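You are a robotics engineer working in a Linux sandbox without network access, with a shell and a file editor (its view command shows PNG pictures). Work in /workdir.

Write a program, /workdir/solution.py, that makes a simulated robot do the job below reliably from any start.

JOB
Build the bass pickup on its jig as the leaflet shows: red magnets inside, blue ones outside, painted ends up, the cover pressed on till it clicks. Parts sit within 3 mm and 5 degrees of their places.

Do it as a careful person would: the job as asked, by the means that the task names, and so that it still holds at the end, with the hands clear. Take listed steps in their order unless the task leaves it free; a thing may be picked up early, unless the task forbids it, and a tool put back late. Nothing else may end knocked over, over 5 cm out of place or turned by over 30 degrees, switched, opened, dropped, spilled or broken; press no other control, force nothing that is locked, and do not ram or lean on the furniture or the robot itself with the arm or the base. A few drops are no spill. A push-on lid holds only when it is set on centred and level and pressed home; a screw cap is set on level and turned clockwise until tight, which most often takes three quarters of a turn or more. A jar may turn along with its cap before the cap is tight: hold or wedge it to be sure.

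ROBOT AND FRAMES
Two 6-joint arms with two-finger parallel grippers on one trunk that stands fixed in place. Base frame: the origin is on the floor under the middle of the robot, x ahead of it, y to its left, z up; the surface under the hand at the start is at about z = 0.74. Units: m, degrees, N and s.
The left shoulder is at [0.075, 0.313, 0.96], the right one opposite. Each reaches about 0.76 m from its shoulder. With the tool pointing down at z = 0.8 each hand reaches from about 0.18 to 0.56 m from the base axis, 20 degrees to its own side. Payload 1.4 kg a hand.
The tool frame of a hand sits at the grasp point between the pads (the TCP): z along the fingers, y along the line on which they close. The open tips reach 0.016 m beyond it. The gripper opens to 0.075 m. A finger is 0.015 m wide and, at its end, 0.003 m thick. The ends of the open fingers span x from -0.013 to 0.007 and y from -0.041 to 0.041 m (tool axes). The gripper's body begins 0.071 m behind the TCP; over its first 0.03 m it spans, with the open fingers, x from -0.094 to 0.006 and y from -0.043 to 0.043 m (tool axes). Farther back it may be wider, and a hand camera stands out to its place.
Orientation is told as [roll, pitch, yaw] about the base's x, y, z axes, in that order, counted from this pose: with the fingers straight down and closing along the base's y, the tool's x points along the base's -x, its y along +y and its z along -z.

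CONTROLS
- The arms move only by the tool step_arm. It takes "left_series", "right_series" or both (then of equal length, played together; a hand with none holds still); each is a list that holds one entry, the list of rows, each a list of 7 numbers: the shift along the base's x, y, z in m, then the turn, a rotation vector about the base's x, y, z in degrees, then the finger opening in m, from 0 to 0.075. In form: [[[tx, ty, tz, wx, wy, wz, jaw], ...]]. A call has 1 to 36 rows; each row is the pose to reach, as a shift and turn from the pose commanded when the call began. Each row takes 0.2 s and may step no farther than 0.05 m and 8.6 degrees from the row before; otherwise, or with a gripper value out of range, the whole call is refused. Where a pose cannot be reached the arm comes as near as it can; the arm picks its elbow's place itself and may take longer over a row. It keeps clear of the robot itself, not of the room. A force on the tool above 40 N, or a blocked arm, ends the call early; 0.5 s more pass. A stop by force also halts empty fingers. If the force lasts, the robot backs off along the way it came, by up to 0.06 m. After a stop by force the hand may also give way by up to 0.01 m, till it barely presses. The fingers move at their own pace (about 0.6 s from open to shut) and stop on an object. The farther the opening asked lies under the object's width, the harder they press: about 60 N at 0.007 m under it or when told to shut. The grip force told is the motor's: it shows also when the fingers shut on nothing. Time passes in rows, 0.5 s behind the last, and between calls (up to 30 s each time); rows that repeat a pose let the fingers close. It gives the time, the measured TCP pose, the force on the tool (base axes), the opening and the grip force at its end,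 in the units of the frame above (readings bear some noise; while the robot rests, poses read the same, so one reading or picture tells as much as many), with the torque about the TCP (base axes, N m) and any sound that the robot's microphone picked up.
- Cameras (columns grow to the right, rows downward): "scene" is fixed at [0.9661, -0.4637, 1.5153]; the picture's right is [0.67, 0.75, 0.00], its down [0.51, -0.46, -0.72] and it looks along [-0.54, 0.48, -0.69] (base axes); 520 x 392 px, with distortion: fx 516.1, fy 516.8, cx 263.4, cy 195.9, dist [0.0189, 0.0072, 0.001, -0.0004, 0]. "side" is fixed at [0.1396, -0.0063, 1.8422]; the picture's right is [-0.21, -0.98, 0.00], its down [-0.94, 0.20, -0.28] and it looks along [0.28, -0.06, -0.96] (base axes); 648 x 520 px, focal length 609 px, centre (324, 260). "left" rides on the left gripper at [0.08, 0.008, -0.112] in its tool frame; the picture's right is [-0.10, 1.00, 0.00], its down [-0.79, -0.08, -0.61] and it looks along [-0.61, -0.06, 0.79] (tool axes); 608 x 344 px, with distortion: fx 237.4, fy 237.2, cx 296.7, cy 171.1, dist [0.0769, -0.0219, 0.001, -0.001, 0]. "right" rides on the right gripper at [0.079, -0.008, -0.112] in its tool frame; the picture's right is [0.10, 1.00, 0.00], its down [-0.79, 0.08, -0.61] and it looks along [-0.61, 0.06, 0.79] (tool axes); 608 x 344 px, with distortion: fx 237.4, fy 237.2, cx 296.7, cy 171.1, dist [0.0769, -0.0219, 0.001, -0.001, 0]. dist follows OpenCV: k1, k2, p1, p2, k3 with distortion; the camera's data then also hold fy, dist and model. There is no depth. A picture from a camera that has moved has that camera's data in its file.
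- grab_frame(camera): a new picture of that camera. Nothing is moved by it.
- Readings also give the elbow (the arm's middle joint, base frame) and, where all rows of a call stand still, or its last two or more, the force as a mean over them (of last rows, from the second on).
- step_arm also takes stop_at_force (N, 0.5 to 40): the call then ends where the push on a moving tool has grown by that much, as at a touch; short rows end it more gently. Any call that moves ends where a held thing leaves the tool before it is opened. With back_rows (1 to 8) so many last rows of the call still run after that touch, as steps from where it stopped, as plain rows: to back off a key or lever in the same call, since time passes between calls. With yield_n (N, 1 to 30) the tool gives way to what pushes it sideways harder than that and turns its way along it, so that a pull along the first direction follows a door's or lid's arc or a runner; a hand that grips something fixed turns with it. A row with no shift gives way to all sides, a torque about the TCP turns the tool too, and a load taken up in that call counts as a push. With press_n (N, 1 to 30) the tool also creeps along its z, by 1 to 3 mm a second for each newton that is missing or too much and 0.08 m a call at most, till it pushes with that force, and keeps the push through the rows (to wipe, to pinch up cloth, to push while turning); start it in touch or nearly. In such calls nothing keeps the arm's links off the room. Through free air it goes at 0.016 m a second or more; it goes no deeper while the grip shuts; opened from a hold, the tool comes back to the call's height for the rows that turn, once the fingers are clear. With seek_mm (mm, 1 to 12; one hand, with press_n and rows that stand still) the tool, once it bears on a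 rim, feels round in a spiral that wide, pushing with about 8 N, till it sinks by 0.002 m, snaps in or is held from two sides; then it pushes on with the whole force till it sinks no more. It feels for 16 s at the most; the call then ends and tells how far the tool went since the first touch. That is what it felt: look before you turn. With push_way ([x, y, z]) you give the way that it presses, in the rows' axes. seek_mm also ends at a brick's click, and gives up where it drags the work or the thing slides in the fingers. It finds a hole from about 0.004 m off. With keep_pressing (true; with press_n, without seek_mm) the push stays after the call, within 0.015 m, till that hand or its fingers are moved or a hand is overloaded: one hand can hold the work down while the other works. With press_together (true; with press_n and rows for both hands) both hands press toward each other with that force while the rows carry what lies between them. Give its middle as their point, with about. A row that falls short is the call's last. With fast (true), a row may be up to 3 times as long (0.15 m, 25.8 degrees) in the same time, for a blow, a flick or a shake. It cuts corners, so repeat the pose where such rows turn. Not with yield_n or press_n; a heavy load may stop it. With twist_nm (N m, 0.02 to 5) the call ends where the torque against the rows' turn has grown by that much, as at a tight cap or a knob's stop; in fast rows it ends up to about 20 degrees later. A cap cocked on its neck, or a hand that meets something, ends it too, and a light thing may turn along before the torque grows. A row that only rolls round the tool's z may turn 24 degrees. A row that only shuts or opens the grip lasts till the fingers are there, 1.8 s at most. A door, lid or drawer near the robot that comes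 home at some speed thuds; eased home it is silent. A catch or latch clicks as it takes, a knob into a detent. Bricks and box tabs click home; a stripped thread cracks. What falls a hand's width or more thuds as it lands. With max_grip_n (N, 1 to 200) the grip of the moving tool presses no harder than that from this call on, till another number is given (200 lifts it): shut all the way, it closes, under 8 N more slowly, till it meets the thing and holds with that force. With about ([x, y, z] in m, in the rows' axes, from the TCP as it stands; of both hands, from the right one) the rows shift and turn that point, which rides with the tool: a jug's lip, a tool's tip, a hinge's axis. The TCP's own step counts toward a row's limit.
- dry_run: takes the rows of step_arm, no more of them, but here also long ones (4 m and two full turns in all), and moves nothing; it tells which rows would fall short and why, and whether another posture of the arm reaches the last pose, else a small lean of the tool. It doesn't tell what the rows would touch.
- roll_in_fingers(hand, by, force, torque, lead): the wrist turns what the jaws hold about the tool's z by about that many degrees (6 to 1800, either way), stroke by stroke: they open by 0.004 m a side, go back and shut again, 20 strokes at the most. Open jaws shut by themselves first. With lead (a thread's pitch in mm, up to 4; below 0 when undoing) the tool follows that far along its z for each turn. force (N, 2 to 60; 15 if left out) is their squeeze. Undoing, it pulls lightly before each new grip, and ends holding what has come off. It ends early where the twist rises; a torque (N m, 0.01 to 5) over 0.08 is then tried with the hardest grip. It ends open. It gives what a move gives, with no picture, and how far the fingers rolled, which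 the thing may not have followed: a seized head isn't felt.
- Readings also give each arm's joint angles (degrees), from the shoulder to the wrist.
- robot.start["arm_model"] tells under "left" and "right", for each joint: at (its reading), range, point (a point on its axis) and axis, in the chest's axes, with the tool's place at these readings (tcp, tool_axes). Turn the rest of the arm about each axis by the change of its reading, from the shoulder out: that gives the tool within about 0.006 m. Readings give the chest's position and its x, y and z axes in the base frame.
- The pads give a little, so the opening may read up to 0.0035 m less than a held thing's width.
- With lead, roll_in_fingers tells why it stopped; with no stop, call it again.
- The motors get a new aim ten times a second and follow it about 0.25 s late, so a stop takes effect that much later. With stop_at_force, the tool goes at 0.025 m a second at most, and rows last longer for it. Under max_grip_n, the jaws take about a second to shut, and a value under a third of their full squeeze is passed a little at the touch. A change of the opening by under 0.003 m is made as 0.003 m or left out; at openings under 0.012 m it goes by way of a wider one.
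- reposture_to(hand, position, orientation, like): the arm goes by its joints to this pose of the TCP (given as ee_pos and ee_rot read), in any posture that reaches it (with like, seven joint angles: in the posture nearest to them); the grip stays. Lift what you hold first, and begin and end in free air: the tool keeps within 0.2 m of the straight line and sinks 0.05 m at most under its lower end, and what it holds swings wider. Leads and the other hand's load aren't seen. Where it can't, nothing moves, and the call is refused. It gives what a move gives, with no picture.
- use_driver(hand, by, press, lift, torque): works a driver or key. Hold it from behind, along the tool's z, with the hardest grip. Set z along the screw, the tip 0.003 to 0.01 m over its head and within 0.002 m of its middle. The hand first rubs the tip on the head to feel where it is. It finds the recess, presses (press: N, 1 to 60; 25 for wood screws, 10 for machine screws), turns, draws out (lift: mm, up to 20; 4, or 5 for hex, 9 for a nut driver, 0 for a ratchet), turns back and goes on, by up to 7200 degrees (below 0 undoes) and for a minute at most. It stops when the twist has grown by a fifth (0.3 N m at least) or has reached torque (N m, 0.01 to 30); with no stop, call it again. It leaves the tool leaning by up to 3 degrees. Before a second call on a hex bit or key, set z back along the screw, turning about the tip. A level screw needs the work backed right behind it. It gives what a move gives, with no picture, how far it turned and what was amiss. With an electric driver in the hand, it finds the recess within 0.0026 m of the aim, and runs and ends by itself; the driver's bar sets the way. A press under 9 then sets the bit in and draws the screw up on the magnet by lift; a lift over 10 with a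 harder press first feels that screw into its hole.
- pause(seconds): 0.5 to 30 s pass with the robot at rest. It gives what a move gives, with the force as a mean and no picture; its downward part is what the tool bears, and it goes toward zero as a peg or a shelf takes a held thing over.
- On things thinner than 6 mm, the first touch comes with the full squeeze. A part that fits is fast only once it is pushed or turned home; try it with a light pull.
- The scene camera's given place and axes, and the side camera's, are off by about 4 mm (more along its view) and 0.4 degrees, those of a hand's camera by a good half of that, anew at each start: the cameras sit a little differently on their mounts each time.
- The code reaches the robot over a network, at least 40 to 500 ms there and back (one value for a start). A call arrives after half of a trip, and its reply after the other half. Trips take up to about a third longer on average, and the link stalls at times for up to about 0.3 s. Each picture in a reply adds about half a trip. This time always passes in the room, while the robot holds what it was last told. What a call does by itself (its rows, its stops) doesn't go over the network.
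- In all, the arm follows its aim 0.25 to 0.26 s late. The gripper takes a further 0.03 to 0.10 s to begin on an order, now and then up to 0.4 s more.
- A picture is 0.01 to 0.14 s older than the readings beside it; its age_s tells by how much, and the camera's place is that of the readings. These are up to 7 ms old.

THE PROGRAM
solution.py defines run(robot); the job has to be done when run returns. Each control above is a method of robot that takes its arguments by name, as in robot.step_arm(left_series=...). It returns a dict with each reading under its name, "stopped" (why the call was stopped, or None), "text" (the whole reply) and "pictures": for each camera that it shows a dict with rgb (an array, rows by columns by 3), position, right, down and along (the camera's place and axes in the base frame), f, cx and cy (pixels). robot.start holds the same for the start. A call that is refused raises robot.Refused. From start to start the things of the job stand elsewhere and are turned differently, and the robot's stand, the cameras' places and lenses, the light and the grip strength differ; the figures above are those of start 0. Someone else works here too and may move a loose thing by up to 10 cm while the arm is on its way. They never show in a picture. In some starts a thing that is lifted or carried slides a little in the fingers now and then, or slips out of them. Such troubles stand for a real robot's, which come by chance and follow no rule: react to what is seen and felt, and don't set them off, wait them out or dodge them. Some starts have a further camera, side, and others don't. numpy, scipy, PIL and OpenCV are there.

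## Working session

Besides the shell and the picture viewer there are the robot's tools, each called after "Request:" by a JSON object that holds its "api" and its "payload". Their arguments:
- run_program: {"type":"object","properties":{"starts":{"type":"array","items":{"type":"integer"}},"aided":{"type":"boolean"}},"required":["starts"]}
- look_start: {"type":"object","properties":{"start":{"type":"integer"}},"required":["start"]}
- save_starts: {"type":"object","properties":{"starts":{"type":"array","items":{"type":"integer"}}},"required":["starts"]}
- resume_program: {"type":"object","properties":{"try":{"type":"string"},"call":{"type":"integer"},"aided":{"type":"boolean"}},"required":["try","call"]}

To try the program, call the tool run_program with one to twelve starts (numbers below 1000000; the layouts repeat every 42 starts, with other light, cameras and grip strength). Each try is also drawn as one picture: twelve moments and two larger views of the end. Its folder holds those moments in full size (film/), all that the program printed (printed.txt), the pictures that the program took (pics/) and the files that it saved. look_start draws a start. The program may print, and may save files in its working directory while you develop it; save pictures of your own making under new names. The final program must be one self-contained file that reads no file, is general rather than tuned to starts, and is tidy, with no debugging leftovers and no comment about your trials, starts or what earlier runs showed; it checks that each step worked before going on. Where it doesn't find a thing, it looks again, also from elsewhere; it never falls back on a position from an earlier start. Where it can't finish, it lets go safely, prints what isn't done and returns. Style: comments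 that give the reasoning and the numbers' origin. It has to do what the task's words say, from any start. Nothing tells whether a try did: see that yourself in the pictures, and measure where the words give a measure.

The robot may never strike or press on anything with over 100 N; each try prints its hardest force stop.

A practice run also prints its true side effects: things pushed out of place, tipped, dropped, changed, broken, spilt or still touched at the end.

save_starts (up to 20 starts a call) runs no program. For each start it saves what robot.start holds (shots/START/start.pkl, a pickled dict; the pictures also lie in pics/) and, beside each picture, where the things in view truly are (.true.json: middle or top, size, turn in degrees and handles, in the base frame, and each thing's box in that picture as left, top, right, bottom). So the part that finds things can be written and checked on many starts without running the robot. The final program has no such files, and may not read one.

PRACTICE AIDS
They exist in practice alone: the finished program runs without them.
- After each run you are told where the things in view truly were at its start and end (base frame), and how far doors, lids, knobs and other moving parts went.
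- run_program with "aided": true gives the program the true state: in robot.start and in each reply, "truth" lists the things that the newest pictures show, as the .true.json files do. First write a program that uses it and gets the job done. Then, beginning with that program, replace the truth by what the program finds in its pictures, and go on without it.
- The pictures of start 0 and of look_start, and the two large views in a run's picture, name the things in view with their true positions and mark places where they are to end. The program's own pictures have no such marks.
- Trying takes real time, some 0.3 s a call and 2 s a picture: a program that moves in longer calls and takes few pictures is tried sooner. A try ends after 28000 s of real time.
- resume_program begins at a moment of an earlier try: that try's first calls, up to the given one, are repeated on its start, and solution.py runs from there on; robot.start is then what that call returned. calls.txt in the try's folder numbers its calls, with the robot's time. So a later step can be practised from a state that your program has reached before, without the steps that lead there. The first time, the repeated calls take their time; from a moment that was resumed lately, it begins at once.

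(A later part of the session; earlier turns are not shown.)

```bash
cd /workdir && cat src/2_view.py src/2b_belief.py
```

```text
# ---------------------------------------------------------------- pictures

PLAN_STEP = 2.0                     # mm per cell in top views of the table
PLAN_X = np.arange(220.0, 800.0, PLAN_STEP)
PLAN_Y = np.arange(-640.0, 640.0, PLAN_STEP)
PLAN = np.stack(np.meshgrid(PLAN_X, PLAN_Y, indexing="ij"), -1)


def sample(image, pixels, smooth=cv2.INTER_LINEAR, border=cv2.BORDER_CONSTANT):
    """The image's values at pixels (... x n x 2)."""
    if pixels.size == 0:
        return np.zeros(pixels.shape[:-1] + image.shape[2:])
    grid = np.clip(pixels, -99, 9999).astype(np.float32).reshape(-1, pixels.shape[-2], 2)
    return cv2.remap(image, grid, None, smooth, borderMode=border).reshape(pixels.shape[:-1] + image.shape[2:])


class Fit:
    """Where a shape lies in a camera: pose, what the edges tell of its twist (an inverse
    covariance), the share of its edges and of its colour that were found, and the share in sight."""

    def __init__(self, pose, information=np.zeros((6, 6)), edges=0.0, colour=0.0, seen=0.0):
        self.pose, self.information = pose, information
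        self.edges, self.colour, self.seen = edges, colour, seen
        self.surprise = 0.0         # squared deviations from the expected pose, if there is one

    @property
    def good(self):
        return self.edges > 0.55 and self.colour > 0.25 and self.seen > 0.2 and self.surprise < 50

    @property
    def merit(self):
        return (self.edges + 0.3 * self.colour) * min(self.seen + 0.5, 1)


class Placed:
    """Something that has a pose in the room."""
    pose = None

    def nudge(self, twist):
        self.pose = self.pose @ from_twist(twist)


class View(Placed):
    """One picture of a hand camera. pose is the camera's best known place in the room. With
    gripper (the camera's pose on the tool, the opening) the hand's own parts are left out."""

    def __init__(self, picture, gripper=None, wood=None):
        self.image = np.asarray(picture["rgb"], np.float32)
        self.focal = np.array([picture["f"], picture.get("fy", picture["f"])])
        self.centre = np.array([picture["cx"], picture["cy"]])
        self.distortion = np.array(picture.get("dist", np.zeros(5)), float)
        self.clear = self._not_gripper(*gripper) if gripper else np.ones(self.image.shape[:2], np.float32)
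        self.tones, self.wood = self._tones(wood)
        self.held, self._likeness = [], {}      # held: the shape and pose of a part in the hand
        blurred = cv2.GaussianBlur(self.image, (0, 0), 1.3)
        across, down = (cv2.Sobel(blurred, -1, a, 1 - a) / 8 for a in (1, 0))
        self.slopes = np.dstack([(a * b).sum(2) * self.clear for a, b in ((across, across), (across, down), (down, down))])

    def project(self, points):
        """Pixels of points given in the camera's axes."""
        depth = np.maximum(points[..., 2], 1.0)
        x, y = points[..., 0] / depth, points[..., 1] / depth
        square = np.minimum(x * x + y * y, 3.0)         # the lens model folds back outside the picture
        k1, k2, p1, p2, k3 = self.distortion
        radial = 1 + square * (k1 + square * (k2 + square * k3))
        return np.stack([x * radial + 2 * p1 * x * y + p2 * (square + 2 * x * x),
                         y * radial + 2 * p2 * x * y + p1 * (square + 2 * y * y)], -1) * self.focal + self.centre

    def pixels(self, points):
        """Pixels of points given in the room."""
        return self.project((np.asarray(points) - self.pose[:3, 3]) @ self.pose[:3, :3])

    def ground(self, pixel, height):
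        """The point in the room at that height which the pixel shows."""
        ray = np.array([0.0, 0.0, 100.0])
        for _ in range(12):
            ray[:2] += 0.85 * ray[2] * (pixel - self.project(ray)) / self.focal
        ray = self.pose[:3, :3] @ ray
        return self.pose[:3, 3] + ray * (height - self.pose[2, 3]) / min(ray[2], -1e-3)

    def _not_gripper(self, mount, gap):
        solids = [np.array([(x, y, z) for x in (-95, 9) for y in (-57, 57) for z in (-61, -75)])]
        for side in (-1, 1):
            sections = [finger_section(z, gap, side) for z in FINGER[:, 0]]
            solids += [np.vstack(pair) for pair in zip(sections, sections[1:])]
        mask = np.ones(self.image.shape[:2], np.uint8)
        for solid in solids:
            outline = self.project(apply(inv(mount), solid)).round().astype(np.int32)
            cv2.fillConvexPoly(mask, cv2.convexHull(outline), 0)
        return cv2.erode(mask, np.ones((5, 5)), borderValue=0).astype(np.float32)

    def _tones(self, wood):
        """Each pixel's colour relative to the wood. The wood's hue is taken from a picture that
        is mostly table and then handed on; its brightness follows the camera's exposure."""
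        red, green, blue = np.log(cv2.GaussianBlur(self.image, (0, 0), 0.7) + 4).transpose(2, 0, 1)
        tones = np.dstack([red - green, blue - green, green])
        open_tones = tones[self.clear > 0]
        if wood is None:
            wood = np.median(open_tones[open_tones[:, 0] - open_tones[:, 1] > 0.25], 0)
        wooden = open_tones[(np.abs(open_tones - wood) < (0.07, 0.12, 0.7)).all(1)]
        if len(wooden) > 5000:
            wood = np.r_[wood[:2], np.percentile(wooden[:, 2], 65)]
        red, blue, green = (tones - wood).astype(np.float32).transpose(2, 0, 1)
        return np.dstack([red, blue, red + 0.65 * blue, green]), wood

    def likeness(self, colour):
        """How well each pixel matches a colour, from 0 to 1."""
        if colour not in self._likeness:
            low, high = np.float32(COLOURS[colour]).T
            inside = np.minimum(self.tones - low, high - self.tones) / COLOUR_SOFTNESS
            self._likeness[colour] = np.clip(0.5 + 0.5 * inside.min(2), 0, 1) * self.clear
        return self._likeness[colour]

    def shows(self, points, blockers=()):
        """Which points (camera axes) are in the picture and behind neither the gripper nor one
        of the blockers (shape, pose in the camera), each taken as a box."""
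        shown = (sample(self.clear, self.project(points)) > 0.99) & (points[:, 2] > 30)
        shown &= (points[:, :2] ** 2).sum(1) < 2.9 * points[:, 2] ** 2
        for shape, pose in blockers:
            back = inv(pose)
            rays = points @ back[:3, :3].T + 1e-9
            low, high = shape.corners(1.5)[[0, -1]] + [0.5 * UP, -0.7 * UP]
            a, b = (low - back[:3, 3]) / rays, (high - back[:3, 3]) / rays
            enter, leave = np.minimum(a, b).max(1), np.maximum(a, b).min(1)
            shown &= ~((enter < leave) & (enter < 1) & (leave > 0))
        return shown

    def outline(self, shape, pose, blockers=()):
        """The shape's edge points in sight: in its own axes, their pixels, the edge's normal in the
        picture, their weights, the share they make of all that face the camera, and the side of
        each normal that lies outside the shape."""
        local, along, face_a, face_b, wall = np.split(shape.edges[:, :15], 5, 1)
        crease, foot = shape.edges[:, 15:].T > 0
        to_eye = inv(pose)[:3, 3] - local
        sees_a, sees_b = (face_a * to_eye).sum(1) > 0, (face_b * to_eye).sum(1) > 0
        pixels = self.project(apply(pose, local))
        run = self.project(apply(pose, local + 0.1 * along)) - pixels
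        normals = run[:, ::-1] * (1, -1) / (norm(run, axis=1, keepdims=True) + 1e-9)
        # Rims less than 3.5 pixels apart blur into one edge, which lies less surely at the upper one.
        apart = np.abs(((self.project(apply(pose, local + wall)) - pixels) * normals).sum(1)) * sees_b
        merged = (apart < 3.5) & (apart > 0)
        weights = np.where(merged, 1 / (1 + (apart / 0.8) ** 2), np.where(foot, 0.3, 1.0))
        facing = ((sees_a != sees_b) | (sees_a & crease)) & ~(merged & foot)
        points = apply(pose, local)
        keep = facing & self.shows(points, blockers)
        outward = np.sign(((self.project(apply(pose, local + face_a + face_b)) - pixels) * normals).sum(1)) * (sees_a != sees_b)
        return local[keep], pixels[keep], normals[keep], weights[keep], keep.sum() / max(facing.sum(), 1), outward[keep]

    def edge_offsets(self, pixels, normals, reach):
        """How far along each normal the likeliest edge lies, and its steepness (levels per pixel)."""
        offsets = np.arange(-reach - 3, reach + 3.01, 0.5)
        sideways = np.array([-1.0, 0.0, 1.0])[:, None, None] * (normals[:, ::-1] * (1, -1))
        lines = (pixels + sideways)[:, :, None] + offsets[:, None] * normals[:, None]
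        profiles = sample(self.image, lines, cv2.INTER_CUBIC, cv2.BORDER_REPLICATE).mean(0)
        steep = 2 * norm(gaussian_filter1d(profiles, 1.4, axis=1, order=1), axis=2)[:, 5:-5]
        offsets = offsets[6:-6]
        before, here, after = steep[:, :-2], steep[:, 1:-1], steep[:, 2:]
        peaks = here * ((here >= before) & (here > after))
        best = np.arange(len(pixels)), (peaks * np.exp(-0.5 * (offsets / reach) ** 2)).argmax(1)
        bend = np.minimum(before[best] - 2 * here[best] + after[best], -1e-6)
        return offsets[best[1]] + np.clip(0.25 * (before[best] - after[best]) / bend, -0.25, 0.25), peaks[best]

    def facing(self, surface, pose, blockers):
        """Those of the points (with normals) that are in sight."""
        points, normals = np.split(surface, 2, 1)
        return points[(((inv(pose)[:3, 3] - points) * normals).sum(1) > 0) & self.shows(apply(pose, points), blockers)]

    def colour_at(self, colour, poses, points):
        if colour is None or len(points) == 0:
            return 0.5
        return sample(self.likeness(colour), self.project(apply(poses, points))).mean(-1)

    def search(self, shape, pose, covariance, blockers):
        """The pose, within the covariance, that best fits the patch of colour and the blurred
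        edges. Found by drawing many poses and narrowing in on the best of them. The colour
        pulls from afar and so leads at first; the edges are more exact and take over."""
        random = np.random.default_rng(0)
        mean, scatter, stiffness = np.zeros(6), 1.5 * covariance, inv(covariance)
        for count, lead in zip((900, 600, 500, 400, 300, 300, 250, 200, 200, 150, 150, 150), np.linspace(1, 0.2, 12)):
            middle = pose @ from_twist(mean)
            local, _, normals = self.outline(shape, middle, blockers)[:3]
            if len(local) < 8:
                break
            local, (across, down) = local[::1 + len(local) // 110], normals[::1 + len(local) // 110].T
            twists = mean + random.standard_normal((count, 6)) @ np.linalg.cholesky(scatter).T
            poses = pose @ from_twist(twists)
            slopes = sample(self.slopes, self.project(apply(poses, local)))
            steep = np.sqrt(np.abs(slopes[..., 0] * across ** 2 + 2 * slopes[..., 1] * across * down + slopes[..., 2] * down ** 2))
            inside, outside = (self.colour_at(shape.colour, poses, self.facing(surface, middle, blockers))
                               for surface in (shape.skin, shape.halo))
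            scores = (steep / (steep + 8)).mean(1) + lead * (inside - outside) - 0.004 * ((twists @ stiffness) * twists).sum(1)
            best = twists[np.argsort(-scores)[:max(count // 20, 20)]]
            mean, scatter = best.mean(0), 0.75 * np.cov(best.T) + 0.25 * scatter
        return pose @ from_twist(mean)

    def polish(self, shape, start, expected, covariance, blockers):
        """Robust least squares on the edges from the start pose, held toward the expected one.
        The outline's swell is a seventh unknown, lest it pass for nearness."""
        pose, nudges = start, np.eye(6) * [0.01, 0.01, 0.01, 1e-4, 1e-4, 1e-4]
        stiffness = block_diag(inv(covariance), shape.swell ** -2)
        for reach in (3.0, 2.0, 1.5, 1.5):
            local, pixels, normals, weights, seen, outward = self.outline(shape, pose, blockers)
            if len(local) < 8:
                return Fit(expected)
            offsets, steep = self.edge_offsets(pixels, normals, reach)
            moved = self.project(apply(pose @ from_twist(nudges), local)) - pixels
            slopes = np.c_[(moved * normals).sum(2).T / np.diag(nudges), outward]
            # Neighbouring points share their errors, so all together count as 30 of 0.25 pixel.
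            trust = weights * np.clip((steep - 3) / 9, 0, 1) * min(1, 30 / len(local)) / 0.25 ** 2
            prior, change = np.r_[to_twist(inv(expected) @ pose), 0], np.zeros(7)
            for width in reach * np.array([0.6, 0.4, 0.3, 0.25, 0.25]):
                robust = trust / (1 + ((offsets - slopes @ change) / width) ** 2)
                told = slopes.T @ (slopes * robust[:, None])
                change = np.linalg.solve(told + stiffness, slopes.T @ (robust * offsets) - stiffness @ prior)
            pose = pose @ from_twist(change[:6])
        information = told[:6, :6] - np.outer(told[6, :6], told[6, :6]) / (told + stiffness)[6, 6]
        found = (np.abs(offsets - slopes @ change) < 0.5 + 0.3 / np.sqrt(weights)) & (steep > 4)
        colour = self.colour_at(shape.colour, pose, self.facing(shape.skin, pose, blockers))
        note_swell(self, shape, change[6])
        return Fit(pose, information, np.average(found, weights=np.sqrt(weights)), colour, seen)

    def fit(self, shape, expected, covariance, blockers=()):
        """Measures a shape that is expected at a pose (camera axes) with that covariance."""
        near = self.polish(shape, expected, expected, covariance, blockers)
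        if near.seen == 0 or near.edges > 0.9:
            return near
        far = self.polish(shape, self.search(shape, expected, covariance, blockers), expected, covariance, blockers)
        return far if far.merit > near.merit else near

    def spots(self, colour):
        """The middles of lone patches of a colour that have about the size of a magnet's end."""
        likeness = self.likeness(colour)
        count, labels, boxes, middles = cv2.connectedComponentsWithStats((likeness > 0.5).astype(np.uint8))
        spots = []
        for label in range(1, count):
            if boxes[label, 4] < 6:
                continue
            rows, columns = np.nonzero(labels == label)
            middle = self.ground(middles[label], TABLE + 18)
            sight = self.pose[:3, 3] - middle
            across = np.cross(sight, self.pose[:3, 1]) / norm(np.cross(sight, self.pose[:3, 1]))
            axes = self.pixels(middle + [across, np.cross(sight, across) / norm(sight)]) - middles[label]
            extent = 4 * np.sqrt(np.linalg.eigvalsh(np.cov((np.c_[columns, rows] @ inv(axes)).T)).clip(0))
            if 8 < extent[1] < 18 and extent[0] > 2.5:
                spots.append(middles[label])
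        return np.array(spots).reshape(-1, 2)


def top_view(views, colour, height):
    """A map of the table at a height: +1 where the views show the colour, -1 where they show
    bare wood, -0.3 for other things (which may lie on top) and 0 where none of them sees."""
    total, count = np.zeros(PLAN.shape[:2], np.float32), np.zeros(PLAN.shape[:2], np.float32)
    for view in views:
        pixels = view.pixels(np.dstack([PLAN, np.full(PLAN.shape[:2], height)]))
        total += sample(1.3 * view.likeness(colour) - 0.7 * view.likeness("wood") - 0.3 * view.clear, pixels)
        count += sample(view.clear, pixels)
    return total / np.maximum(count, 1)


def patches(views, shape, height, count):
    """The level poses at that height in which the shape's top best covers its colour, with
    something else all round it, best first. Their y points away from the robot, as the boards' does."""
    length, width, thickness = shape.size
    plan = top_view(views, shape.colour, height + thickness)
    radius = int((np.hypot(length, width) / 2 + 14) / PLAN_STEP)
    x, y = np.mgrid[-radius:radius + 1, -radius:radius + 1] * PLAN_STEP
    yaws, scores = np.arange(-180, 0, 7.5) * DEG, []
    for yaw in yaws:
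        outside = np.maximum(np.abs(x * np.cos(yaw) + y * np.sin(yaw)) - length / 2,
                             np.abs(y * np.cos(yaw) - x * np.sin(yaw)) - width / 2)
        body, rim = (outside < -1) & (outside > -25), (outside > 2) & (outside < 12)
        scores.append(cv2.filter2D(plan, -1, body / body.sum(), borderType=cv2.BORDER_CONSTANT)
                      - cv2.filter2D(plan.clip(0), -1, rim / rim.sum(), borderType=cv2.BORDER_CONSTANT))
    best, turn, found = np.max(scores, 0), np.argmax(scores, 0), []
    while len(found) < count and best.max() > 0.05:
        cell = np.unravel_index(best.argmax(), best.shape)
        found.append(flat(*PLAN[cell], height, yaws[turn[cell]]))
        best[norm(PLAN - PLAN[cell], axis=2) < 0.8 * width] = 0
    return found


# ---------------------------------------------------------------- what is believed

class Belief:
    """One Kalman filter over all that is in doubt: the joints' offsets, the things' poses and
    the cameras' poses in the pictures still in use. Each such item has six numbers and a method
    nudge. Whatever is measured in a picture thus also corrects the arm that took it."""

    def __init__(self):
        self.items, self.doubt = [], np.zeros((0, 0))

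    def slots(self, item):
        return 6 * self.items.index(item) + np.arange(6)

    def rates(self, *sources):
        rates = np.zeros((6, len(self.doubt)))
        for item, block in sources:
            rates[:, self.slots(item)] = block
        return rates

    def drop(self, item):
        if item in self.items:
            self.doubt = np.delete(np.delete(self.doubt, self.slots(item), 0), self.slots(item), 1)
            self.items.remove(item)

    def add(self, item, covariance, *sources):
        """Takes in an item with a doubt of its own and that of its sources (item, rates)."""
        self.drop(item)
        rates = self.rates(*sources)
        shared = rates @ self.doubt
        self.doubt = np.block([[self.doubt, shared.T], [shared, shared @ rates.T + covariance]])
        self.items.append(item)

    def loosen(self, item, covariance):
        self.doubt[np.ix_(self.slots(item), self.slots(item))] += covariance

    def fade(self, offsets, kept):
        offsets.values = offsets.values * kept
        self.doubt[self.slots(offsets)] *= kept
        self.doubt[:, self.slots(offsets)] *= kept
        self.loosen(offsets, offsets.covariance * (1 - kept ** 2))

    def between(self, view, thing):
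        """How the thing's pose in the view depends on all items, and its covariance. To that
        comes what a fit is off by however sharp the picture, more so from afar."""
        rates = self.rates((thing, np.eye(6)), (view, -carried(view.pose, thing.pose)))
        distance = norm((view.pose - thing.pose)[:3, 3])
        return rates, rates @ self.doubt @ rates.T + spread(0.1, 0.1, 0.2, 0.3, 0.15, 0.1) * (distance / 150) ** 2

    def learn(self, view, thing, fit):
        """Takes in a fit that was held toward the expected pose with the covariance above."""
        rates, covariance = self.between(view, thing)
        gain, rest = self.doubt @ rates.T, fit.pose
        for _ in range(2):          # twice, as large turns are not quite linear
            weighed = np.linalg.solve(covariance, to_twist(inv(thing.pose) @ view.pose @ rest))
            for item, change in zip(self.items, (gain @ weighed).reshape(-1, 6)):
                item.nudge(change)
            rest = rest @ from_twist((rates @ gain - covariance) @ weighed)
        self.doubt -= gain @ fit.information @ inv(covariance @ fit.information + np.eye(6)) @ gain.T
        self.doubt = (self.doubt + self.doubt.T) / 2
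```

```bash
cd /workdir && cat src/3_arm.py src/4_world.py
```

```text
# ---------------------------------------------------------------- the arms

JOINTS = [0, 1, 3, 4, 5, 6]         # of the seven readings the third is no joint

# How far each joint trails its aim while it slides (friction over stiffness), as measured.
LAG = np.array([0.45, 1.35, 0.8, 0.7, 0.72, 0.65]) * DEG
SHOULDER, WRIST = np.eye(6)[1], np.array([0, 0, 0, 1, 1, 1])
STIFFNESS = np.array([80, 80, 80, 10, 10, 10]) * 1000.0     # N mm per radian, from pushes on the table


class Offsets:
    """What is to be added to the readings of six joints."""

    def __init__(self, covariance):
        self.values, self.covariance = np.zeros(6), covariance

    def nudge(self, change):
        self.values = self.values + change


class Arm:
    """One arm: its kinematics, its camera, and moves that allow for the joints' friction."""

    def __init__(self, robot, name, belief):
        self.robot, self.name, self.belief, self.side = robot, name, belief, 1 if name == "left" else -1
        start = robot.start
        model, chest = start["arm_model"][name], np.eye(4)
        chest[:3, :3], chest[:3, 3] = np.transpose(start["chest axes"]), 1000 * np.array(start["chest position"])
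        self.zero, self.limits = (np.array(model[key])[JOINTS] * DEG for key in ("at", "range"))
        self.points = apply(chest, 1000 * np.array(model["point"])[JOINTS])
        self.axes = np.array(model["axis"])[JOINTS] @ chest[:3, :3].T
        self.axes /= norm(self.axes, axis=1, keepdims=True)
        self.generators = np.zeros((6, 4, 4))
        self.generators[:, :3, :3] = np.cross(np.eye(3), self.axes[:, None])
        self.generators[:, :3, 3] = np.cross(self.points, self.axes)
        self.rest = chest @ rigid(1000 * np.array(model["tcp"]), turn_of(np.transpose(model["tool_axes"])))

        # The readings are off by a few mm but by up to 6 degrees at the fingertips, as the task
        # says. Fixed joint offsets of that effect explain it, but for a share that goes with posture.
        working = np.array([10, 45, 70, 65, 90, 10]) * DEG
        per_twist = inv(self.rates(self.forward(working)[0], working))
        self.bias = Offsets(per_twist @ spread(4, 4, 4, 2.2, 2.8, 3) @ per_twist.T)
        self.sag = Offsets(np.eye(6) * (0.3 * DEG) ** 2)
        for offsets in (self.bias, self.sag):
            belief.add(offsets, offsets.covariance)
        self.snapped = False                # whether a snap has been heard
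        self.take_reading(start)
        self.aim, self.last_seen = self.q.copy(), self.q.copy()
        self.command, self.command_known = self.forward(self.q)[0], False
        self.lags = np.array([LAG, LAG])    # backward and forward
        self.opening, self.wood = 75.0, None
        self.load = self.hold = self.gripped = None     # the part in the hand; its pose on the tool now and at first
        self.told_mounts, self.mount, self.mount_seen = [], None, False
        self.take_picture(start["pictures"][name])

    # -- kinematics

    def forward(self, q):
        """The tool's pose at joint angles q (... x 6), and each joint's axis and a point on it."""
        pose, axes, points = np.eye(4), [], []
        angles = (q - self.zero)[..., None, None]
        for j, generator in enumerate(self.generators):
            angle = angles[..., j, :, :]
            pose = pose @ (np.eye(4) + np.sin(angle) * generator + (1 - np.cos(angle)) * (generator @ generator))
            axes.append(pose[..., :3, :3] @ self.axes[j])
            points.append(point(pose, self.points[j]))
        return pose @ self.rest, np.stack(axes, -2), np.stack(points, -2)

    def inverse(self, poses, q=None):
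        """Joint angles for the pose(s), regardless of limits, and how far they miss (mm).
        Without a first guess it starts from a bent arm that points at the pose."""
        if q is None:
            reach = poses[..., :2, 3] - self.points[0, :2]
            swing = -np.arctan2(reach[..., 1], reach[..., 0])
            roll = swing + np.arctan2(poses[..., 0, 1], poses[..., 1, 1])
            q = np.stack(np.broadcast_arrays(swing, 50 * DEG, 75 * DEG, 55 * DEG, 90 * DEG, roll), -1)
        for _ in range(25):
            pose, axes, points = self.forward(q)
            error = np.concatenate([(poses - pose)[..., :3, 3], 200 * turn_of(poses @ np.swapaxes(pose * [1, 1, 1, 0], -1, -2))], -1)
            if np.abs(error).max() < 0.01:
                break
            rates = np.concatenate([np.cross(axes, pose[..., None, :3, 3] - points), 200 * axes], -1)
            change = np.linalg.solve(rates @ np.swapaxes(rates, -1, -2) + 20 * np.eye(6), rates @ error[..., None])[..., 0]
            q = q + change * np.minimum(1, 0.4 / (np.abs(change).max(-1, keepdims=True) + 1e-9))
        return (q + np.pi) % (2 * np.pi) - np.pi, norm(error, axis=-1)

    def true(self, q=None):
        """The true joint angles at the readings q (by default the present ones)."""
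        return (self.q if q is None else q) + self.bias.values + self.sag.values

    def pose(self, q=None):
        """Where the tool truly is when the joints read q."""
        return self.forward(self.true(q))[0]

    def rates(self, target, angles):
        """The twist of a pose that rides with the tool, per unit turn of each joint."""
        _, axes, points = self.forward(angles)
        return np.hstack([np.cross(axes, target[:3, 3] - points) @ target[:3, :3], axes @ target[:3, :3]]).T

    def joints(self, poses, near=None):
        """The readings at which the tool is truly at the pose(s), and the room left to the
        nearest limit in degrees (below 0: out of reach). The elbow is straight at 14 degrees;
        within 12 degrees of that it no longer governs the reach, so that counts as its limit."""
        shift = self.bias.values + self.sag.values
        q, miss = self.inverse(poses, None if near is None else near + shift)
        q = q - shift
        low, high = q + np.minimum(shift, 0), q + np.maximum(shift, 0)      # of reading and true angle
        room = np.minimum(low - self.limits[:, 0], self.limits[:, 1] - high).min(-1)
        room = np.minimum(room, (low[..., 2] - 26 * DEG) / 2)
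        return q, np.where(miss < 0.5, room / DEG, -99.0)

    def spheres(self, q, in_tool):
        """Spheres that ride with the tool, in the room, and the wrist's motor on either side."""
        pose, axes, _ = self.forward(self.true(q))
        motors = point(pose, (-44, 0, -166))[..., None, :] + np.array([[-65], [65]]) * axes[..., 4:5, :]
        middles = np.concatenate([apply(pose, in_tool[:, :3]), motors], -2)
        return np.concatenate([middles, np.broadcast_to(np.r_[in_tool[:, 3], 36, 36][:, None], middles.shape[:-1] + (1,))], -1)

    # -- readings and pictures

    def call(self, control, **arguments):
        try:
            return getattr(self.robot, control)(**arguments)
        except self.robot.Refused as refusal:
            raise Trouble(f"{control} was refused: {refusal}") from None

    def take_reading(self, reply):
        self.reply = reply
        self.q = np.array(reply[self.name + "_joint angles"])[JOINTS] * DEG
        self.gap = 1000 * reply[self.name + "_finger_gap"]
        self.snapped |= bool(re.search("heard:.*(snap|click)", reply.get("text", "")))

    def take_picture(self, picture):
        """The camera's place, as told with a picture, shows whether a joint has slipped since the
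        last reading. Its told place on the tool is the mean of all so far. It truly sits a few mm
        off that; its picture of the wide open fingers tells by how much."""
        axes = np.transpose([picture["right"], picture["down"], picture["along"]])
        camera = rigid(1000 * np.array(picture["position"]), turn_of(axes))
        tool = self.forward(self.q)[0]
        self.told_mounts.append(to_twist(inv(tool) @ camera))
        told = from_twist(np.mean(self.told_mounts, 0))
        rates, doubt = self.rates(tool, self.q), spread(0.4, 0.4, 0.4, 0.03, 0.03, 0.03) / (0.15 * DEG) ** 2
        self.q = self.q + rates.T @ np.linalg.solve(rates @ rates.T + doubt, to_twist(inv(tool) @ camera @ inv(told)))
        if not self.mount_seen:
            fit = View(picture).fit(finger_shape(self.gap), inv(told), spread(2.5, 2.5, 2.5, 0.1, 0.1, 0.1))
            self.mount_seen = self.gap > 70 and fit.edges > 0.85
            self.mount = inv(fit.pose) if self.mount_seen else told

    def look(self):
        """Takes a picture. The posture's share of the offsets fades as the joints move on."""
        picture = self.call("grab_frame", camera=self.name)["pictures"][self.name]
        self.take_picture(picture)
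        self.belief.fade(self.sag, np.exp(-0.015 - np.abs(self.q - self.last_seen).max() / (40 * DEG)))
        view = View(picture, (self.mount, self.gap), self.wood)
        view.pose, self.wood, self.last_seen = self.pose() @ self.mount, view.wood, self.q.copy()
        rates = self.rates(view.pose, self.true())
        self.belief.add(view, spread(0.05, 0.05, 0.05, 0.01, 0.01, 0.01), (self.bias, rates), (self.sag, rates))
        return view

    # -- moves

    def send(self, aims, **options):
        """Gives the joints these aims, one per row. Returns whether all rows ran."""
        chain = [self.aim]
        for aim in aims:            # a row may be 50 mm and 8.6 degrees long
            step = to_twist(inv(self.forward(chain[-1])[0]) @ self.forward(aim)[0])
            chain += list(np.linspace(chain[-1], aim, int(max(norm(step[:3]) / 45, norm(step[3:]) / (7.5 * DEG))) + 2)[1:])
        chain = np.array(chain[1:])
        while len(chain):           # a call has 36 rows at most, and its turns stay unambiguous
            poses = self.forward(chain[:36])[0]
            turns = turn_of(poses @ inv(self.command)) / DEG
            count = np.r_[norm(turns, axis=1) > 100, True].argmax()
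            rows = np.c_[(poses - self.command)[:, :3, 3] / 1000, turns, np.full(len(poses), self.opening / 1000)]
            self.take_reading(self.call("step_arm", **{self.name + "_series": [rows[:count].tolist()]}, **options))
            self.aim, self.command, chain = chain[count - 1], poses[count - 1], chain[count:]
            if self.reply["stopped"] or "out of reach" in self.reply["text"]:
                self.aim, self.command, self.command_known = self.q.copy(), self.forward(self.q)[0], False
                return False
        return True

    def follow(self, path, pace=30.0, free=True):
        """Goes along a path of readings at up to pace mm a row, easing in and out. Each joint's
        aim leads by its lag, so that the joint itself keeps to the path. The lags differ by a third
        between arms and postures, so they are learnt from moves that end in free air."""
        path = np.vstack([self.q, path])
        poses = self.forward(path)[0]
        steps = to_twist(inv(poses[:-1]) @ poses[1:])
        along = np.r_[0, np.cumsum(np.maximum(norm(steps[:, :3], axis=1), 250 * norm(steps[:, 3:], axis=1)) + 1e-6)]
        count = int(1.3 * along[-1] / pace) + 4
        speeds = np.minimum(np.minimum(np.arange(1, count + 1) / 2, np.arange(count, 0, -1) ** 2 / 16), 1)
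        marks = np.r_[0, np.cumsum(speeds)] / speeds.sum() * along[-1]
        rows = np.transpose([np.interp(marks, along, joint) for joint in path.T])
        aims, ways, runs = [], np.zeros(6), np.zeros(6)
        for row, step in zip(rows[1:], np.diff(rows, axis=0)):
            ways = np.where(np.abs(step) > 0.01 * DEG, np.sign(step), ways)
            runs = np.where(runs * ways > 0, runs, 0) + step
            aims.append(self.within_limits(row + self.bearing(row) + ways * self.lags[(ways > 0) * 1, range(6)]))
        done = self.send(aims + aims[-1:])
        if done and free:
            self.learn_lags(0.3 * np.array([-1 * (runs < -0.8 * DEG), runs > 0.8 * DEG]) * (rows[-1] - self.q))
        return done

    def learn_lags(self, changes):
        self.lags = np.clip(self.lags + changes, 0.3 * LAG, 2 * LAG)

    def lead(self, q, local, force):
        """How far the aims must lead the joints to exert a force at a point of the tool."""
        pose, axes, points = self.forward(self.true(q))
        return (np.cross(point(pose, local) - points, force) * axes).sum(1) / STIFFNESS

    def bearing(self, q):
        """The lead that bears the part in the hand; the robot bears its own weight by itself."""
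        return self.lead(q, self.hold[:3, 3], WEIGHT[self.load.shape.colour] * UP) if self.load else np.zeros(6)

    def settle_command(self):
        """Rows count from the commanded pose, which isn't told, neither at the start nor after a
        stop of either arm. A move by the joints to where the hand already is sets it."""
        if not self.command_known:
            self.aim, self.command = self.q.copy(), self.forward(self.q)[0]
            angles = Rotation.from_matrix((self.command @ FINGERS_DOWN)[:3, :3]).as_euler("xyz", degrees=True)
            self.take_reading(self.call("reposture_to", hand=self.name, position=(self.command[:3, 3] / 1000).tolist(),
                                        orientation=angles.tolist(), like=self.reply[self.name + "_joint angles"]))
            self.command_known = True

    def within_limits(self, q):
        return np.clip(q, *(self.limits + [0.3 * DEG, -0.3 * DEG]).T)

    def within_reach(self, pose):
        """The pose, drawn toward the shoulder as far as it takes to reach it with ease."""
        poses = rigid(np.outer(np.linspace(0, 0.5, 26), (self.points[0] - pose[:3, 3]) * (1, 1, 0))) @ pose
        return poses[(self.joints(poses)[1] > 7).argmax()]

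    def line(self, start, end):
        """The readings along the straight line between two poses, without those that take a
        straight elbow, and as far as the limits allow."""
        turn, shift = turn_of(end @ inv(start)), (end - start)[:3, 3]
        shares = np.linspace(0, 1, int(norm(shift) / 12) + 3)[1:, None]
        poses = rigid(turn=shares * turn) @ start
        poses[:, :3, 3] = start[:3, 3] + shares * shift
        q, room = self.joints(poses)
        return self.within_limits(q[(room > -99) & (q[:, 2] > 20 * DEG)])

    def slide_to(self, pose, pace=12.0, free=True):
        return self.follow(np.vstack([self.q, self.line(self.pose(), pose)]), pace, free)

    def trim(self, change):
        """Turns wrist joints by less than they would jump if simply told to. Their aims swing
        about the goal, ever less, which leaves them within 0.15 degrees of it. The other joints
        are aimed at where they are, so they stick."""
        goal, moving = self.q + change, change != 0
        swings = np.r_[np.linspace(2.2, 1, 13) * (-1) ** np.arange(13), 0]
        leads = (self.lags[1] - self.lags[0]) / 2 + np.outer(swings, LAG)
        done = self.send(self.within_limits(goal + self.bearing(goal) + leads * moving))
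        self.learn_lags(0.5 * np.outer((-1, 1), (goal - self.q) * moving))
        return done

    def dip(self, angle):
        """Lowers the hand by the shoulder alone."""
        aims = self.q + self.bearing(self.q) + np.outer([0.5, 0.85, 1, 1], SHOULDER * angle) + SHOULDER * self.lags[1]
        return self.send(self.within_limits(aims))

    def pushing(self, q, local, force):
        """The aims with which a point of the tool presses down. The joints are so soft that a
        hard push takes a command far beyond the tool, and at 150 mm the arm counts as blocked.
        So the push slants as much as it takes to stay under that, up to what friction holds."""
        def aims(vector):
            return self.within_limits(q + self.lead(q, local, vector) + SHOULDER * self.lags[1])

        def beyond(vector):
            return (self.forward(aims(vector))[0] - self.forward(q)[0])[:3, 3]

        outward = -beyond(-force * UP) * (1, 1, 0)
        for slant in np.arange(0, 0.51, 0.025):
            vector = force * (slant * outward / norm(outward) - UP)
            if norm(beyond(vector)) < 138:
                break
        note_swell(self, None, (slant, norm(beyond(vector))))
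        return aims(vector)

    def push(self, local, force, change=np.zeros(6), wiggle=0.0):
        """Presses down with a point of the tool, on what it touches or nearly so. With wiggle
        (in lags) the wrist's aims go round meanwhile, so that it yields to a lead-in."""
        aim, rounds = self.pushing(self.q + change, local, force), np.arange(12) * np.pi / 2
        circles = np.c_[np.zeros((12, 3)), np.cos(rounds), np.sin(rounds), np.cos(0.75 * rounds)] * LAG * wiggle
        return self.send(self.within_limits(np.vstack([np.linspace(self.aim, aim, 4)[1:], aim + circles[:12 if wiggle else 1], aim])))

    def ease(self):
        """Takes back any push."""
        return self.send(self.within_limits(np.linspace(self.aim, self.q + self.bearing(self.q), 5)[1:]))

    def grip(self, opening, **options):
        """Moves the fingers alone, with the joints at ease; the rows give them time."""
        self.opening = float(np.clip(opening, 0, 75))
        return self.send([self.within_limits(self.q)] * 4, **options)

    def body(self):
        """Spheres that fill the hand and points on the part in it, in the tool's axes."""
        spheres = hand_spheres(max(self.gap, self.opening))
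        if self.load is None:
            return spheres
        length, width, height = self.load.shape.size
        box = [(x, y, z) for x in np.linspace(-length / 2, length / 2, 9) for y in (-width / 2, 0, width / 2) for z in (0, height)]
        return np.vstack([spheres, np.c_[apply(self.hold, box), np.zeros(len(box))]])


# ---------------------------------------------------------------- the things on the table

# How far a thing may be from where it is put down in the belief (x, y, z in mm, then degrees).
ANYWHERE_LEVEL = spread(40, 40, 0.2, 0.05, 0.05, 15)
GUESSED_LEVEL = spread(7, 7, 0.3, 0.2, 0.2, 5)          # from its patch of colour alone
GUESSED_LEANING = spread(7, 7, 6, 12, 10, 7)            # likewise, and perhaps propped on an edge
SIGHTED_LEVEL = spread(3, 3, 0.1, 0.05, 0.05, 2)        # from its edges, in one picture from afar
SIGHTED_LEANING = spread(2, 2, 3, 6, 4, 3)
SIGHTED_UPRIGHT = spread(2.5, 2.5, 0.5, 0.3, 0.3, 0.01)
SIGHTED_LYING = spread(1.5, 2, 0.4, 0.01, 0.5, 8)
SEATED = spread(0.25, 0.25, 0.2, 0.3, 0.1, 0.25)        # the play of a part on its pins


class Thing(Placed):
    def __init__(self, name, shape):
        self.name, self.shape = name, shape
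        self.former = []            # the pose that it had when it was lost sight of, if any


class Bench:
    """What is known of the table and the things on it."""

    def __init__(self):
        self.belief = Belief()
        self.jig = Thing("jig", JIG)
        self.boards = [Thing("plate board", PLATE_BOARD), Thing("magnet board", MAGNET_BOARD)]
        self.plates = [Thing(name, shape) for name, shape in (("baseplate", BASEPLATE), ("coil", COIL), ("top plate", TOP_PLATE), ("cover", COVER))]
        self.magnets = [Thing(colour + " magnet", UPRIGHT_MAGNET[colour]) for colour in ("blue", "red", "red", "blue")]
        self.leaflet = None

    def known(self):
        return [thing for thing in [self.jig] + self.boards + self.plates + self.magnets if thing.pose is not None]

    def put(self, thing, pose, covariance, beside=None):
        """Notes a thing at a pose that is known, within the covariance, relative to another."""
        sources = [(beside, carried(beside.pose, pose))] if beside else []
        thing.pose = pose
        self.belief.add(thing, covariance, *sources)

    def forget(self, thing):
        if thing.pose is not None:
            thing.former, thing.pose = [thing.pose], None
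            self.belief.drop(thing)

    def blockers(self, view, but=None):
        return view.held + [(thing.shape, inv(view.pose) @ thing.pose) for thing in self.known() if thing is not but]

    def measure(self, view, thing, start=None, slack=np.zeros((6, 6))):
        """Measures a thing and learns from it, if it is found where it may be; returns the fit.
        start: where in the camera it was sighted. slack: how far it may have been moved."""
        expected, blockers = inv(view.pose) @ thing.pose, self.blockers(view, thing)
        covariance = self.belief.between(view, thing)[1] + slack
        if start is None:
            fit = view.fit(thing.shape, expected, covariance, blockers)
        else:
            fit = view.polish(thing.shape, start, expected, covariance, blockers)
        surprise = to_twist(inv(expected) @ fit.pose)
        fit.surprise = surprise @ np.linalg.solve(covariance, surprise)
        if fit.good:
            self.belief.loosen(thing, slack)
            self.belief.learn(view, thing, fit)
        return fit

    def sight_jig(self, view):
        """Looks for the jig all over a picture whose camera may be degrees off. The patch of
        colour gives the direction to it well, but not the distance. A corner of the leaflet or
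        of a board can pass for a corner of the jig, so at first most of it must show, amid wood."""
        jig, fits = self.jig, []
        for guess in patches([view], JIG, TABLE, 3):
            guess = inv(view.pose) @ guess
            away = np.r_[inv(guess)[:3, 3], 0, 0, 0]
            fits.append(view.fit(JIG, guess, spread(5, 5, 2, 3, 3, 5) + np.outer(away, away) * 0.06 ** 2, self.blockers(view, jig)))
        for fit in sorted(fits, key=lambda fit: -fit.edges * fit.seen):
            if fit.good and fit.edges > 0.75 and fit.seen > 0.4:
                pose, wood = view.pose @ fit.pose, view.colour_at("wood", fit.pose, view.facing(JIG.halo, fit.pose, ()))
                if jig.pose is None and fit.edges > 0.85 and fit.seen > 0.65 and wood > 0.6:
                    self.put(jig, flat(*pose[:2, 3], TABLE, yaw_of(pose)), ANYWHERE_LEVEL)
                if jig.pose is not None and self.measure(view, jig, fit.pose).good:
                    return True
        return False

    def locate(self, views, shape, guesses, covariance):
        """The pose, near one of the guesses, that the views bear out best, and how well."""
        best = (None, 0.0)
        for guess in guesses:
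            shown = [view.outline(shape, inv(view.pose) @ guess)[4] / norm((view.pose - guess)[:3, 3]) for view in views]
            nearest = [views[k] for k in np.argsort(shown)[::-1][:4] if shown[k] > 0]
            for view in nearest[:3]:
                fit = view.fit(shape, inv(view.pose) @ guess, covariance, self.blockers(view))
                if fit.good:
                    pose, support = view.pose @ fit.pose, 0.0
                    for other in nearest:
                        expected = inv(other.pose) @ pose
                        check = other.polish(shape, expected, expected, spread(1.5, 1.5, 1.5, 0.7, 0.7, 0.7), self.blockers(other))
                        support += check.seen * (check.edges + 0.3 * check.colour - 0.6)
                    best = max(best, (pose, support), key=lambda found: found[1])
        return best

    def find_slabs(self, views):
        """Finds the plates and boards that aren't known. The boards come last, as the plates
        hide much of them. Whatever is found also helps to place the pictures."""
        for thing in self.plates + self.boards:
            if thing.pose is None:
                level = thing in self.boards
                guesses = thing.former + patches(views, thing.shape, TABLE if level else TABLE + 11, 3)
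                pose, support = self.locate(views, thing.shape, guesses, GUESSED_LEVEL if level else GUESSED_LEANING)
                if support > 0.3:
                    pose = flat(*pose[:2, 3], TABLE, yaw_of(pose)) if level else pose
                    self.put(thing, pose, SIGHTED_LEVEL if level else SIGHTED_LEANING, self.jig)
                    for view in views:
                        self.measure(view, thing)

    def floor(self, place):
        """The height at which a magnet would rest at this place."""
        heights = [TABLE]
        for thing in self.known():
            local, shape = point(inv(thing.pose), place), thing.shape
            if thing not in self.magnets and (np.abs(local[:2]) < shape.size[:2] / 2 - 1).all():
                in_hole = any(np.hypot(local[0] - x, local[1] - y) < radius for x, y, radius in shape.holes if radius > 6)
                depth = in_hole * (MAGNET_HOLE_DEPTH if thing in self.boards else shape.size[2])
                heights.append(point(thing.pose, (*local[:2], shape.size[2] - depth))[2])
        return max(heights)

    def painted_ends(self, views, colour):
        """Points at which several views agree on a spot of the colour, the best borne out first."""
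        spots, found = [view.spots(colour) for view in views], []
        for view, pixels in zip(views, spots):
            for pixel in pixels:
                points = np.array([view.ground(pixel, TABLE + height) for height in range(2, 60, 2)])
                votes = np.zeros(len(points))
                for other, seen in zip(views, spots):
                    miss = norm(other.pixels(points)[:, None] - seen, axis=2).min(1, initial=99)
                    shown = other.shows(apply(inv(other.pose), points + UP), self.blockers(other))
                    near = norm(points - other.pose[:3, 3], axis=1) < 380
                    votes += np.where(miss < 5, 1 - (miss / 6) ** 2, -0.5 * shown * near)
                found.append((votes.max(), points[votes.argmax()]))
        return [place for votes, place in sorted(found, key=lambda item: -item[0]) if votes > 1.3]

    def find_magnets(self, views):
        """Finds the magnets that aren't known. One whose paint is near the floor is lying."""
        for colour, upright in UPRIGHT_MAGNET.items():
            wanted = [magnet for magnet in self.magnets if magnet.pose is None and magnet.shape.colour == colour]
            length = upright.size[2]
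            for place in self.painted_ends(views, colour) if wanted else []:
                ends = [point(magnet.pose, magnet.shape.skin[:, :3].mean(0)) for magnet in self.magnets if magnet.pose is not None]
                if not wanted or self.on_leaflet(place) or any(norm((end - place)[:2]) < 10 for end in ends):
                    continue
                floor = self.floor(place)
                if place[2] - floor > 14:
                    wanted[0].shape = upright
                    self.put(wanted.pop(0), flat(*place[:2], floor), SIGHTED_UPRIGHT, self.jig)
                    continue
                guesses = [flat(*place[:2], floor, yaw) @ flat(length / 2 - 2, 0, 0) for yaw in np.arange(0, 360, 30) * DEG]
                pose, support = self.locate(views, LYING_MAGNET[colour], guesses, SIGHTED_LYING)
                if support > 0.3:
                    wanted[0].shape = LYING_MAGNET[colour]
                    self.put(wanted.pop(0), pose, SIGHTED_LYING, self.jig)

    def find_leaflet(self, views):
        """The leaflet's foot is the first band of paper beyond the jig that is wider than the
        jig. Its ends are where wood is seen again; unseen table counts as leaflet."""
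        paper = cv2.blur(top_view(views, "paper", TABLE), (3, 5), anchor=(1, 0))
        beyond = PLAN_X > self.jig.pose[0, 3] + 72
        rows = np.flatnonzero(beyond & ((paper > 0.55).sum(1) * PLAN_STEP > 260))
        foot, right, left = self.jig.pose[0, 3] + 80, PLAN_Y[0], PLAN_Y[-1]
        if len(rows):
            band = paper[rows[0] + 1]
            middle = np.median(PLAN_Y[paper[rows[0]] > 0.55])
            foot = PLAN_X[rows[0]] - 2
            right = PLAN_Y[(band < -0.5) & (PLAN_Y < middle)].max(initial=right)
            left = PLAN_Y[(band < -0.5) & (PLAN_Y > middle)].min(initial=left)
        # It leans back by 26 degrees and is 320 mm high; its stand is behind it.
        pose = rigid((foot, (left + right) / 2, TABLE), (0, 26 * DEG, 0)) @ rigid((75, 0, 0))
        self.leaflet = Thing("leaflet", Shape((150, left - right, 320), None))
        self.put(self.leaflet, pose, SEATED, self.jig)

    def on_leaflet(self, place):
        return (np.abs(point(inv(self.leaflet.pose), place)[:2]) < self.leaflet.shape.size[:2] / 2 + 3).all()

    def clearance(self, spheres, but=None, table=TABLE):
        """The least distance between each set of spheres (... x n x 4: middle, radius) and the
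        table or anything on it. Things count as boxes with round upright edges."""
        middles, radii = np.float32(spheres[..., :3]), np.float32(spheres[..., 3])
        least = (middles[..., 2] - table - radii).min(-1)
        for thing in self.known() + [self.leaflet] * (self.leaflet is not None):
            (length, width, height), back = thing.shape.size, np.float32(inv(thing.pose))
            boxes = [(0, 0, height / 2, length, width, height, thing.shape.corner)]
            boxes += [(x, y, height + high / 2, long, wide, high, 0) for x, y, long, wide, high in thing.shape.posts]
            local = middles @ back[:3, :3].T + back[:3, 3]
            for box in np.float32(boxes) if thing is not but else []:
                x, y, z = np.moveaxis(np.abs(local - box[:3]) - box[3:6] / 2, -1, 0)
                side = np.hypot((x + box[6]).clip(0), (y + box[6]).clip(0)) - box[6]
                least = np.minimum(least, (np.hypot(side.clip(0), z.clip(0)) - radii).min(-1))
        return least
```

```bash
cd /workdir && cat src/5_plan.py
```

```text
# ---------------------------------------------------------------- choosing how to hold a part

LEANS = np.arange(-52, 53, 4) * DEG
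NEVER = 1e6                         # the cost of what can't be done
DETOUR = 5.0                        # the cost of setting a part down on the way
PLAY_TO_TAKE = 12.0                 # opening beyond a part's width: twice the arm's worst scatter a side
PLAY_TO_LEAVE = 5.0                 # just clear of it, as the pads spring back


def symmetries(shape):
    """The turns about its upright axis that leave a part as it is."""
    return rigid(turn=np.outer(np.arange(0, 360, {"plate": 180, "upright": 15, "lying": 360}[shape.kind]) * DEG, UP))


def grasps(shape):
    """The tool's poses in the part's axes (leans x kinds) and the cost of each. The fingers
    close across the part."""
    length, _, height = shape.size
    if shape.kind == "upright":
        # Its axis should run through the pads, well up from their ends. Leant back, the camera
        # sees magnet and bore from the side, and their depth only badly.
        # Kinds: height on the axis, the depth behind the fingertips that meets it, cost.
        kinds = [(height - 6, 4.5, 0.0), (height - 4, 4.5, 0.7), (height - 7, 2, 1.5), (height - 7, 0, 3.0)]
        poses = [[tool_pose((0, 0, z), 0, lean) @ rigid(depth * UP - FINGERTIP) for z, depth, _ in kinds] for lean in LEANS]
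        leaning = (LEANS / DEG - 4) / np.where(LEANS > 4 * DEG, 22, 12)
    elif shape.kind == "lying":
        # It is taken near its painted end, so that the hand stays off the table once it stands.
        # Kinds: place of the fingertips' lower corner along it, yaw, cost.
        kinds = [(x - length / 2, yaw, cost) for x, cost in ((3, 1.0), (6, 0.0), (11, 0.3)) for yaw in (0, np.pi)]
        poses = [[tool_pose((x, 0, 0.8), yaw, lean) @ rigid(-lower_corner(lean)) for x, yaw, _ in kinds] for lean in LEANS]
        leaning = LEANS / DEG / 30
    else:
        # Plates are best held a little toward the camera, which then sees past their near end, and
        # thin ones with the fingertips below their underside. One that is propped on an edge is
        # met by the lower finger first, lest it slip off.
        # Kinds: place along and across the plate, height of the fingertips' lower corner, cost.
        levels = [(0, height - 11, 0.0), (0, height - 7, 1.0)]
        if height < 6:
            levels = [(0, -2, 0.0), (0, 0.4, 0.8), (-2.5, 1.3, 3.0), (2.5, 1.3, 3.0), (-2.5, 2.6, 5.0), (2.5, 2.6, 5.0)]
        kinds = [(x, y, z, cost + more) for x, cost in ((-10, 0), (-18, 0.4), (-2, 0.5), (8, 1.5), (-27, 2.5), (20, 4)) for y, z, more in levels]
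        poses = [[tool_pose((x, y, z + 7.5 * abs(np.sin(lean))), 0, lean) @ rigid(-FINGERTIP) for x, y, z, _ in kinds] for lean in LEANS]
        leaning = LEANS / DEG / (14 if height < 6 else 20)
    return np.array(poses), np.array(kinds)[:, -1] + leaning[:, None] ** 2


def effort(bench, arm, tools, gap, part):
    """The cost of coming down to each pose with the fingers that far apart: NEVER if it is out
    of reach or the hand would touch anything but the part, and more the nearer either is. The
    last degrees of room are dear, as a closer look may move the goal by some mm."""
    shape, tools = tools.shape[:-2], tools.reshape(-1, 4, 4)
    costs, hand = np.full(len(tools), NEVER), hand_spheres(gap)
    q, room = arm.joints(tools)
    open_ = np.flatnonzero(room > 1.5)
    if len(open_):
        open_ = open_[bench.clearance(arm.spheres(q[open_], hand), part) > -0.1]
    if len(open_):
        room = np.minimum(room[open_], arm.joints(drawn_back(tools[open_], 35), q[open_])[1] + 1)
        spheres, up = arm.spheres(q[open_], hand), (drawn_back(tools[open_], 1) - tools[open_])[:, None, :, 3]
        spare = np.min([bench.clearance(spheres + rise * up, part) for rise in (4, 14, 30)], 0)
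        cost = (np.maximum(12 - room, 0) / 5) ** 2 + np.maximum(6.5 - room, 0) ** 2 + np.maximum(3.5 - spare, 0) ** 2 / 2
        costs[open_] = np.where((room > 1.5) & (spare > 0), cost, NEVER)
    return costs.reshape(shape)


class Seat:
    """Where a part of a colour goes, relative to the thing that bears it. entry: how far above
    that it meets the pins or the bore that guide it; 0 for a place on the table."""

    def __init__(self, colour, base, offset, entry=0.0):
        self.colour, self.base, self.offset, self.entry = colour, base, offset, entry

    @property
    def pose(self):
        return self.base.pose @ self.offset

    @property
    def drop(self):
        """How high over its seat the part is let go. One that is guided slides the last few mm,
        which keeps the fingers off what lies under it and off the magnets beside it."""
        return (5.5 if self.colour in UPRIGHT_MAGNET else 3) if self.entry else 0.5

    def offset_of(self, pose, shape):
        """How far a part in that pose is beside and above the seat, and how far it is turned."""
        offs = to_twist(inv(self.pose @ symmetries(shape)) @ pose)
        off = offs[np.abs(offs[:, 5]).argmin()]
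        return norm(off[:2]), off[2], norm(off[3:5] if shape.kind == "upright" else off[3:])


class Route:
    """One pick and place: the arm, the part's pose as it is taken (one of its symmetries), the
    tool's pose in those axes, and the seat."""

    def __init__(self, cost, arm, part, turn, grasp, seat):
        self.cost, self.arm, self.part, self.turn, self.grasp, self.seat = cost, arm, part, turn, grasp, seat

    @property
    def tool(self):
        return self.part.pose @ self.turn @ self.grasp


def table_seats(bench, part, posture=np.eye(4)):
    """Free places on the table between the robot and the jig, where both hands reach."""
    places = np.array([(x, y, TABLE) for x in range(310, 480, 20) for y in range(-160, 161, 20)], float)
    spare = bench.clearance(np.c_[places + 5 * UP, np.zeros(len(places))][:, None], part, table=0)
    costs = norm(places[:, :2] - (400, 0), axis=1) - 2 * np.minimum(spare, 90)
    costs[spare < min(part.shape.size[0] / 2 + 20, spare.max())] = NEVER
    yaws, seats = np.arange(0, 360 / len(symmetries(part.shape)), 45) * DEG, []
    for _ in range(3):
        if costs.min() < NEVER:
            place = places[costs.argmin()]
            costs[norm(places - place, axis=1) < 70] = NEVER
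            seats += [Seat(part.shape.colour, bench.jig, inv(bench.jig.pose) @ flat(*place, yaw) @ posture) for yaw in yaws]
    return seats


def goals(bench, part, seats):
    """Where a part is to go next. A lying magnet is first stood on the table. The hand can lean
    by under 40 degrees either way there, so the magnet is let go 14 degrees short of upright,
    on its foot's rim. It would topple from 23 degrees on; from 14 it rights itself."""
    if part.shape.kind == "lying":
        return table_seats(bench, part, rigid(turn=(0, 76 * DEG, 0)) @ flat(-part.shape.size[0] / 2, 0, 0))
    return [seat for seat in seats if seat.colour == part.shape.colour]


def plan(bench, arms, parts, seats, chance):
    """The cheapest way to bring one of the parts to a seat of its colour. Where no grasp suits
    both ends, the route ends on the table, from where the part can be taken anew or by the other
    hand. chance(shape) gives random costs, so that a route that failed isn't simply repeated."""
    def costs(arm, part, pose, play):       # symmetries x leans x kinds
        tools = (pose @ symmetries(part.shape))[:, None, None] @ grasps(part.shape)[0]
        return effort(bench, arm, tools, part.shape.size[1] + play, part)

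    def best(arm, part, total, seat):
        turn, lean, kind = np.unravel_index(total.argmin(), total.shape)
        return Route(total.min(), arm, part, symmetries(part.shape)[turn], grasps(part.shape)[0][lean, kind], seat)

    takes, puts, routes, ends = {}, {}, [], {part: goals(bench, part, seats) for part in parts}
    for part in parts:
        for arm in arms:
            take = costs(arm, part, part.pose, PLAY_TO_TAKE) + grasps(part.shape)[1]
            takes[arm, part] = take + chance(take.shape)
            for seat in ends[part]:
                if (arm, seat) not in puts:
                    puts[arm, seat] = costs(arm, part, lifted(seat.pose, seat.drop), PLAY_TO_LEAVE).min(0)
                routes.append(best(arm, part, takes[arm, part] + puts[arm, seat], seat))
    if min(route.cost for route in routes) > DETOUR + 2:
        part = min(takes, key=lambda pair: takes[pair].min())[1]
        for rest in table_seats(bench, part):
            there = {arm: costs(arm, part, rest.pose, PLAY_TO_TAKE).min(0) for arm in arms}
            onward = min((there[arm] + grasps(part.shape)[1] + puts[arm, seat]).min() for arm in arms for seat in ends[part])
            # Setting down goes with any grasp of a lean if it goes with the highest.
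            down = {arm: cost if part.shape.kind == "lying" else cost.min(1, keepdims=True) for arm, cost in there.items()}
            routes += [best(arm, part, takes[arm, part] + down[arm] + onward + DETOUR, rest) for arm in arms]
    return min(routes, key=lambda route: route.cost)
```

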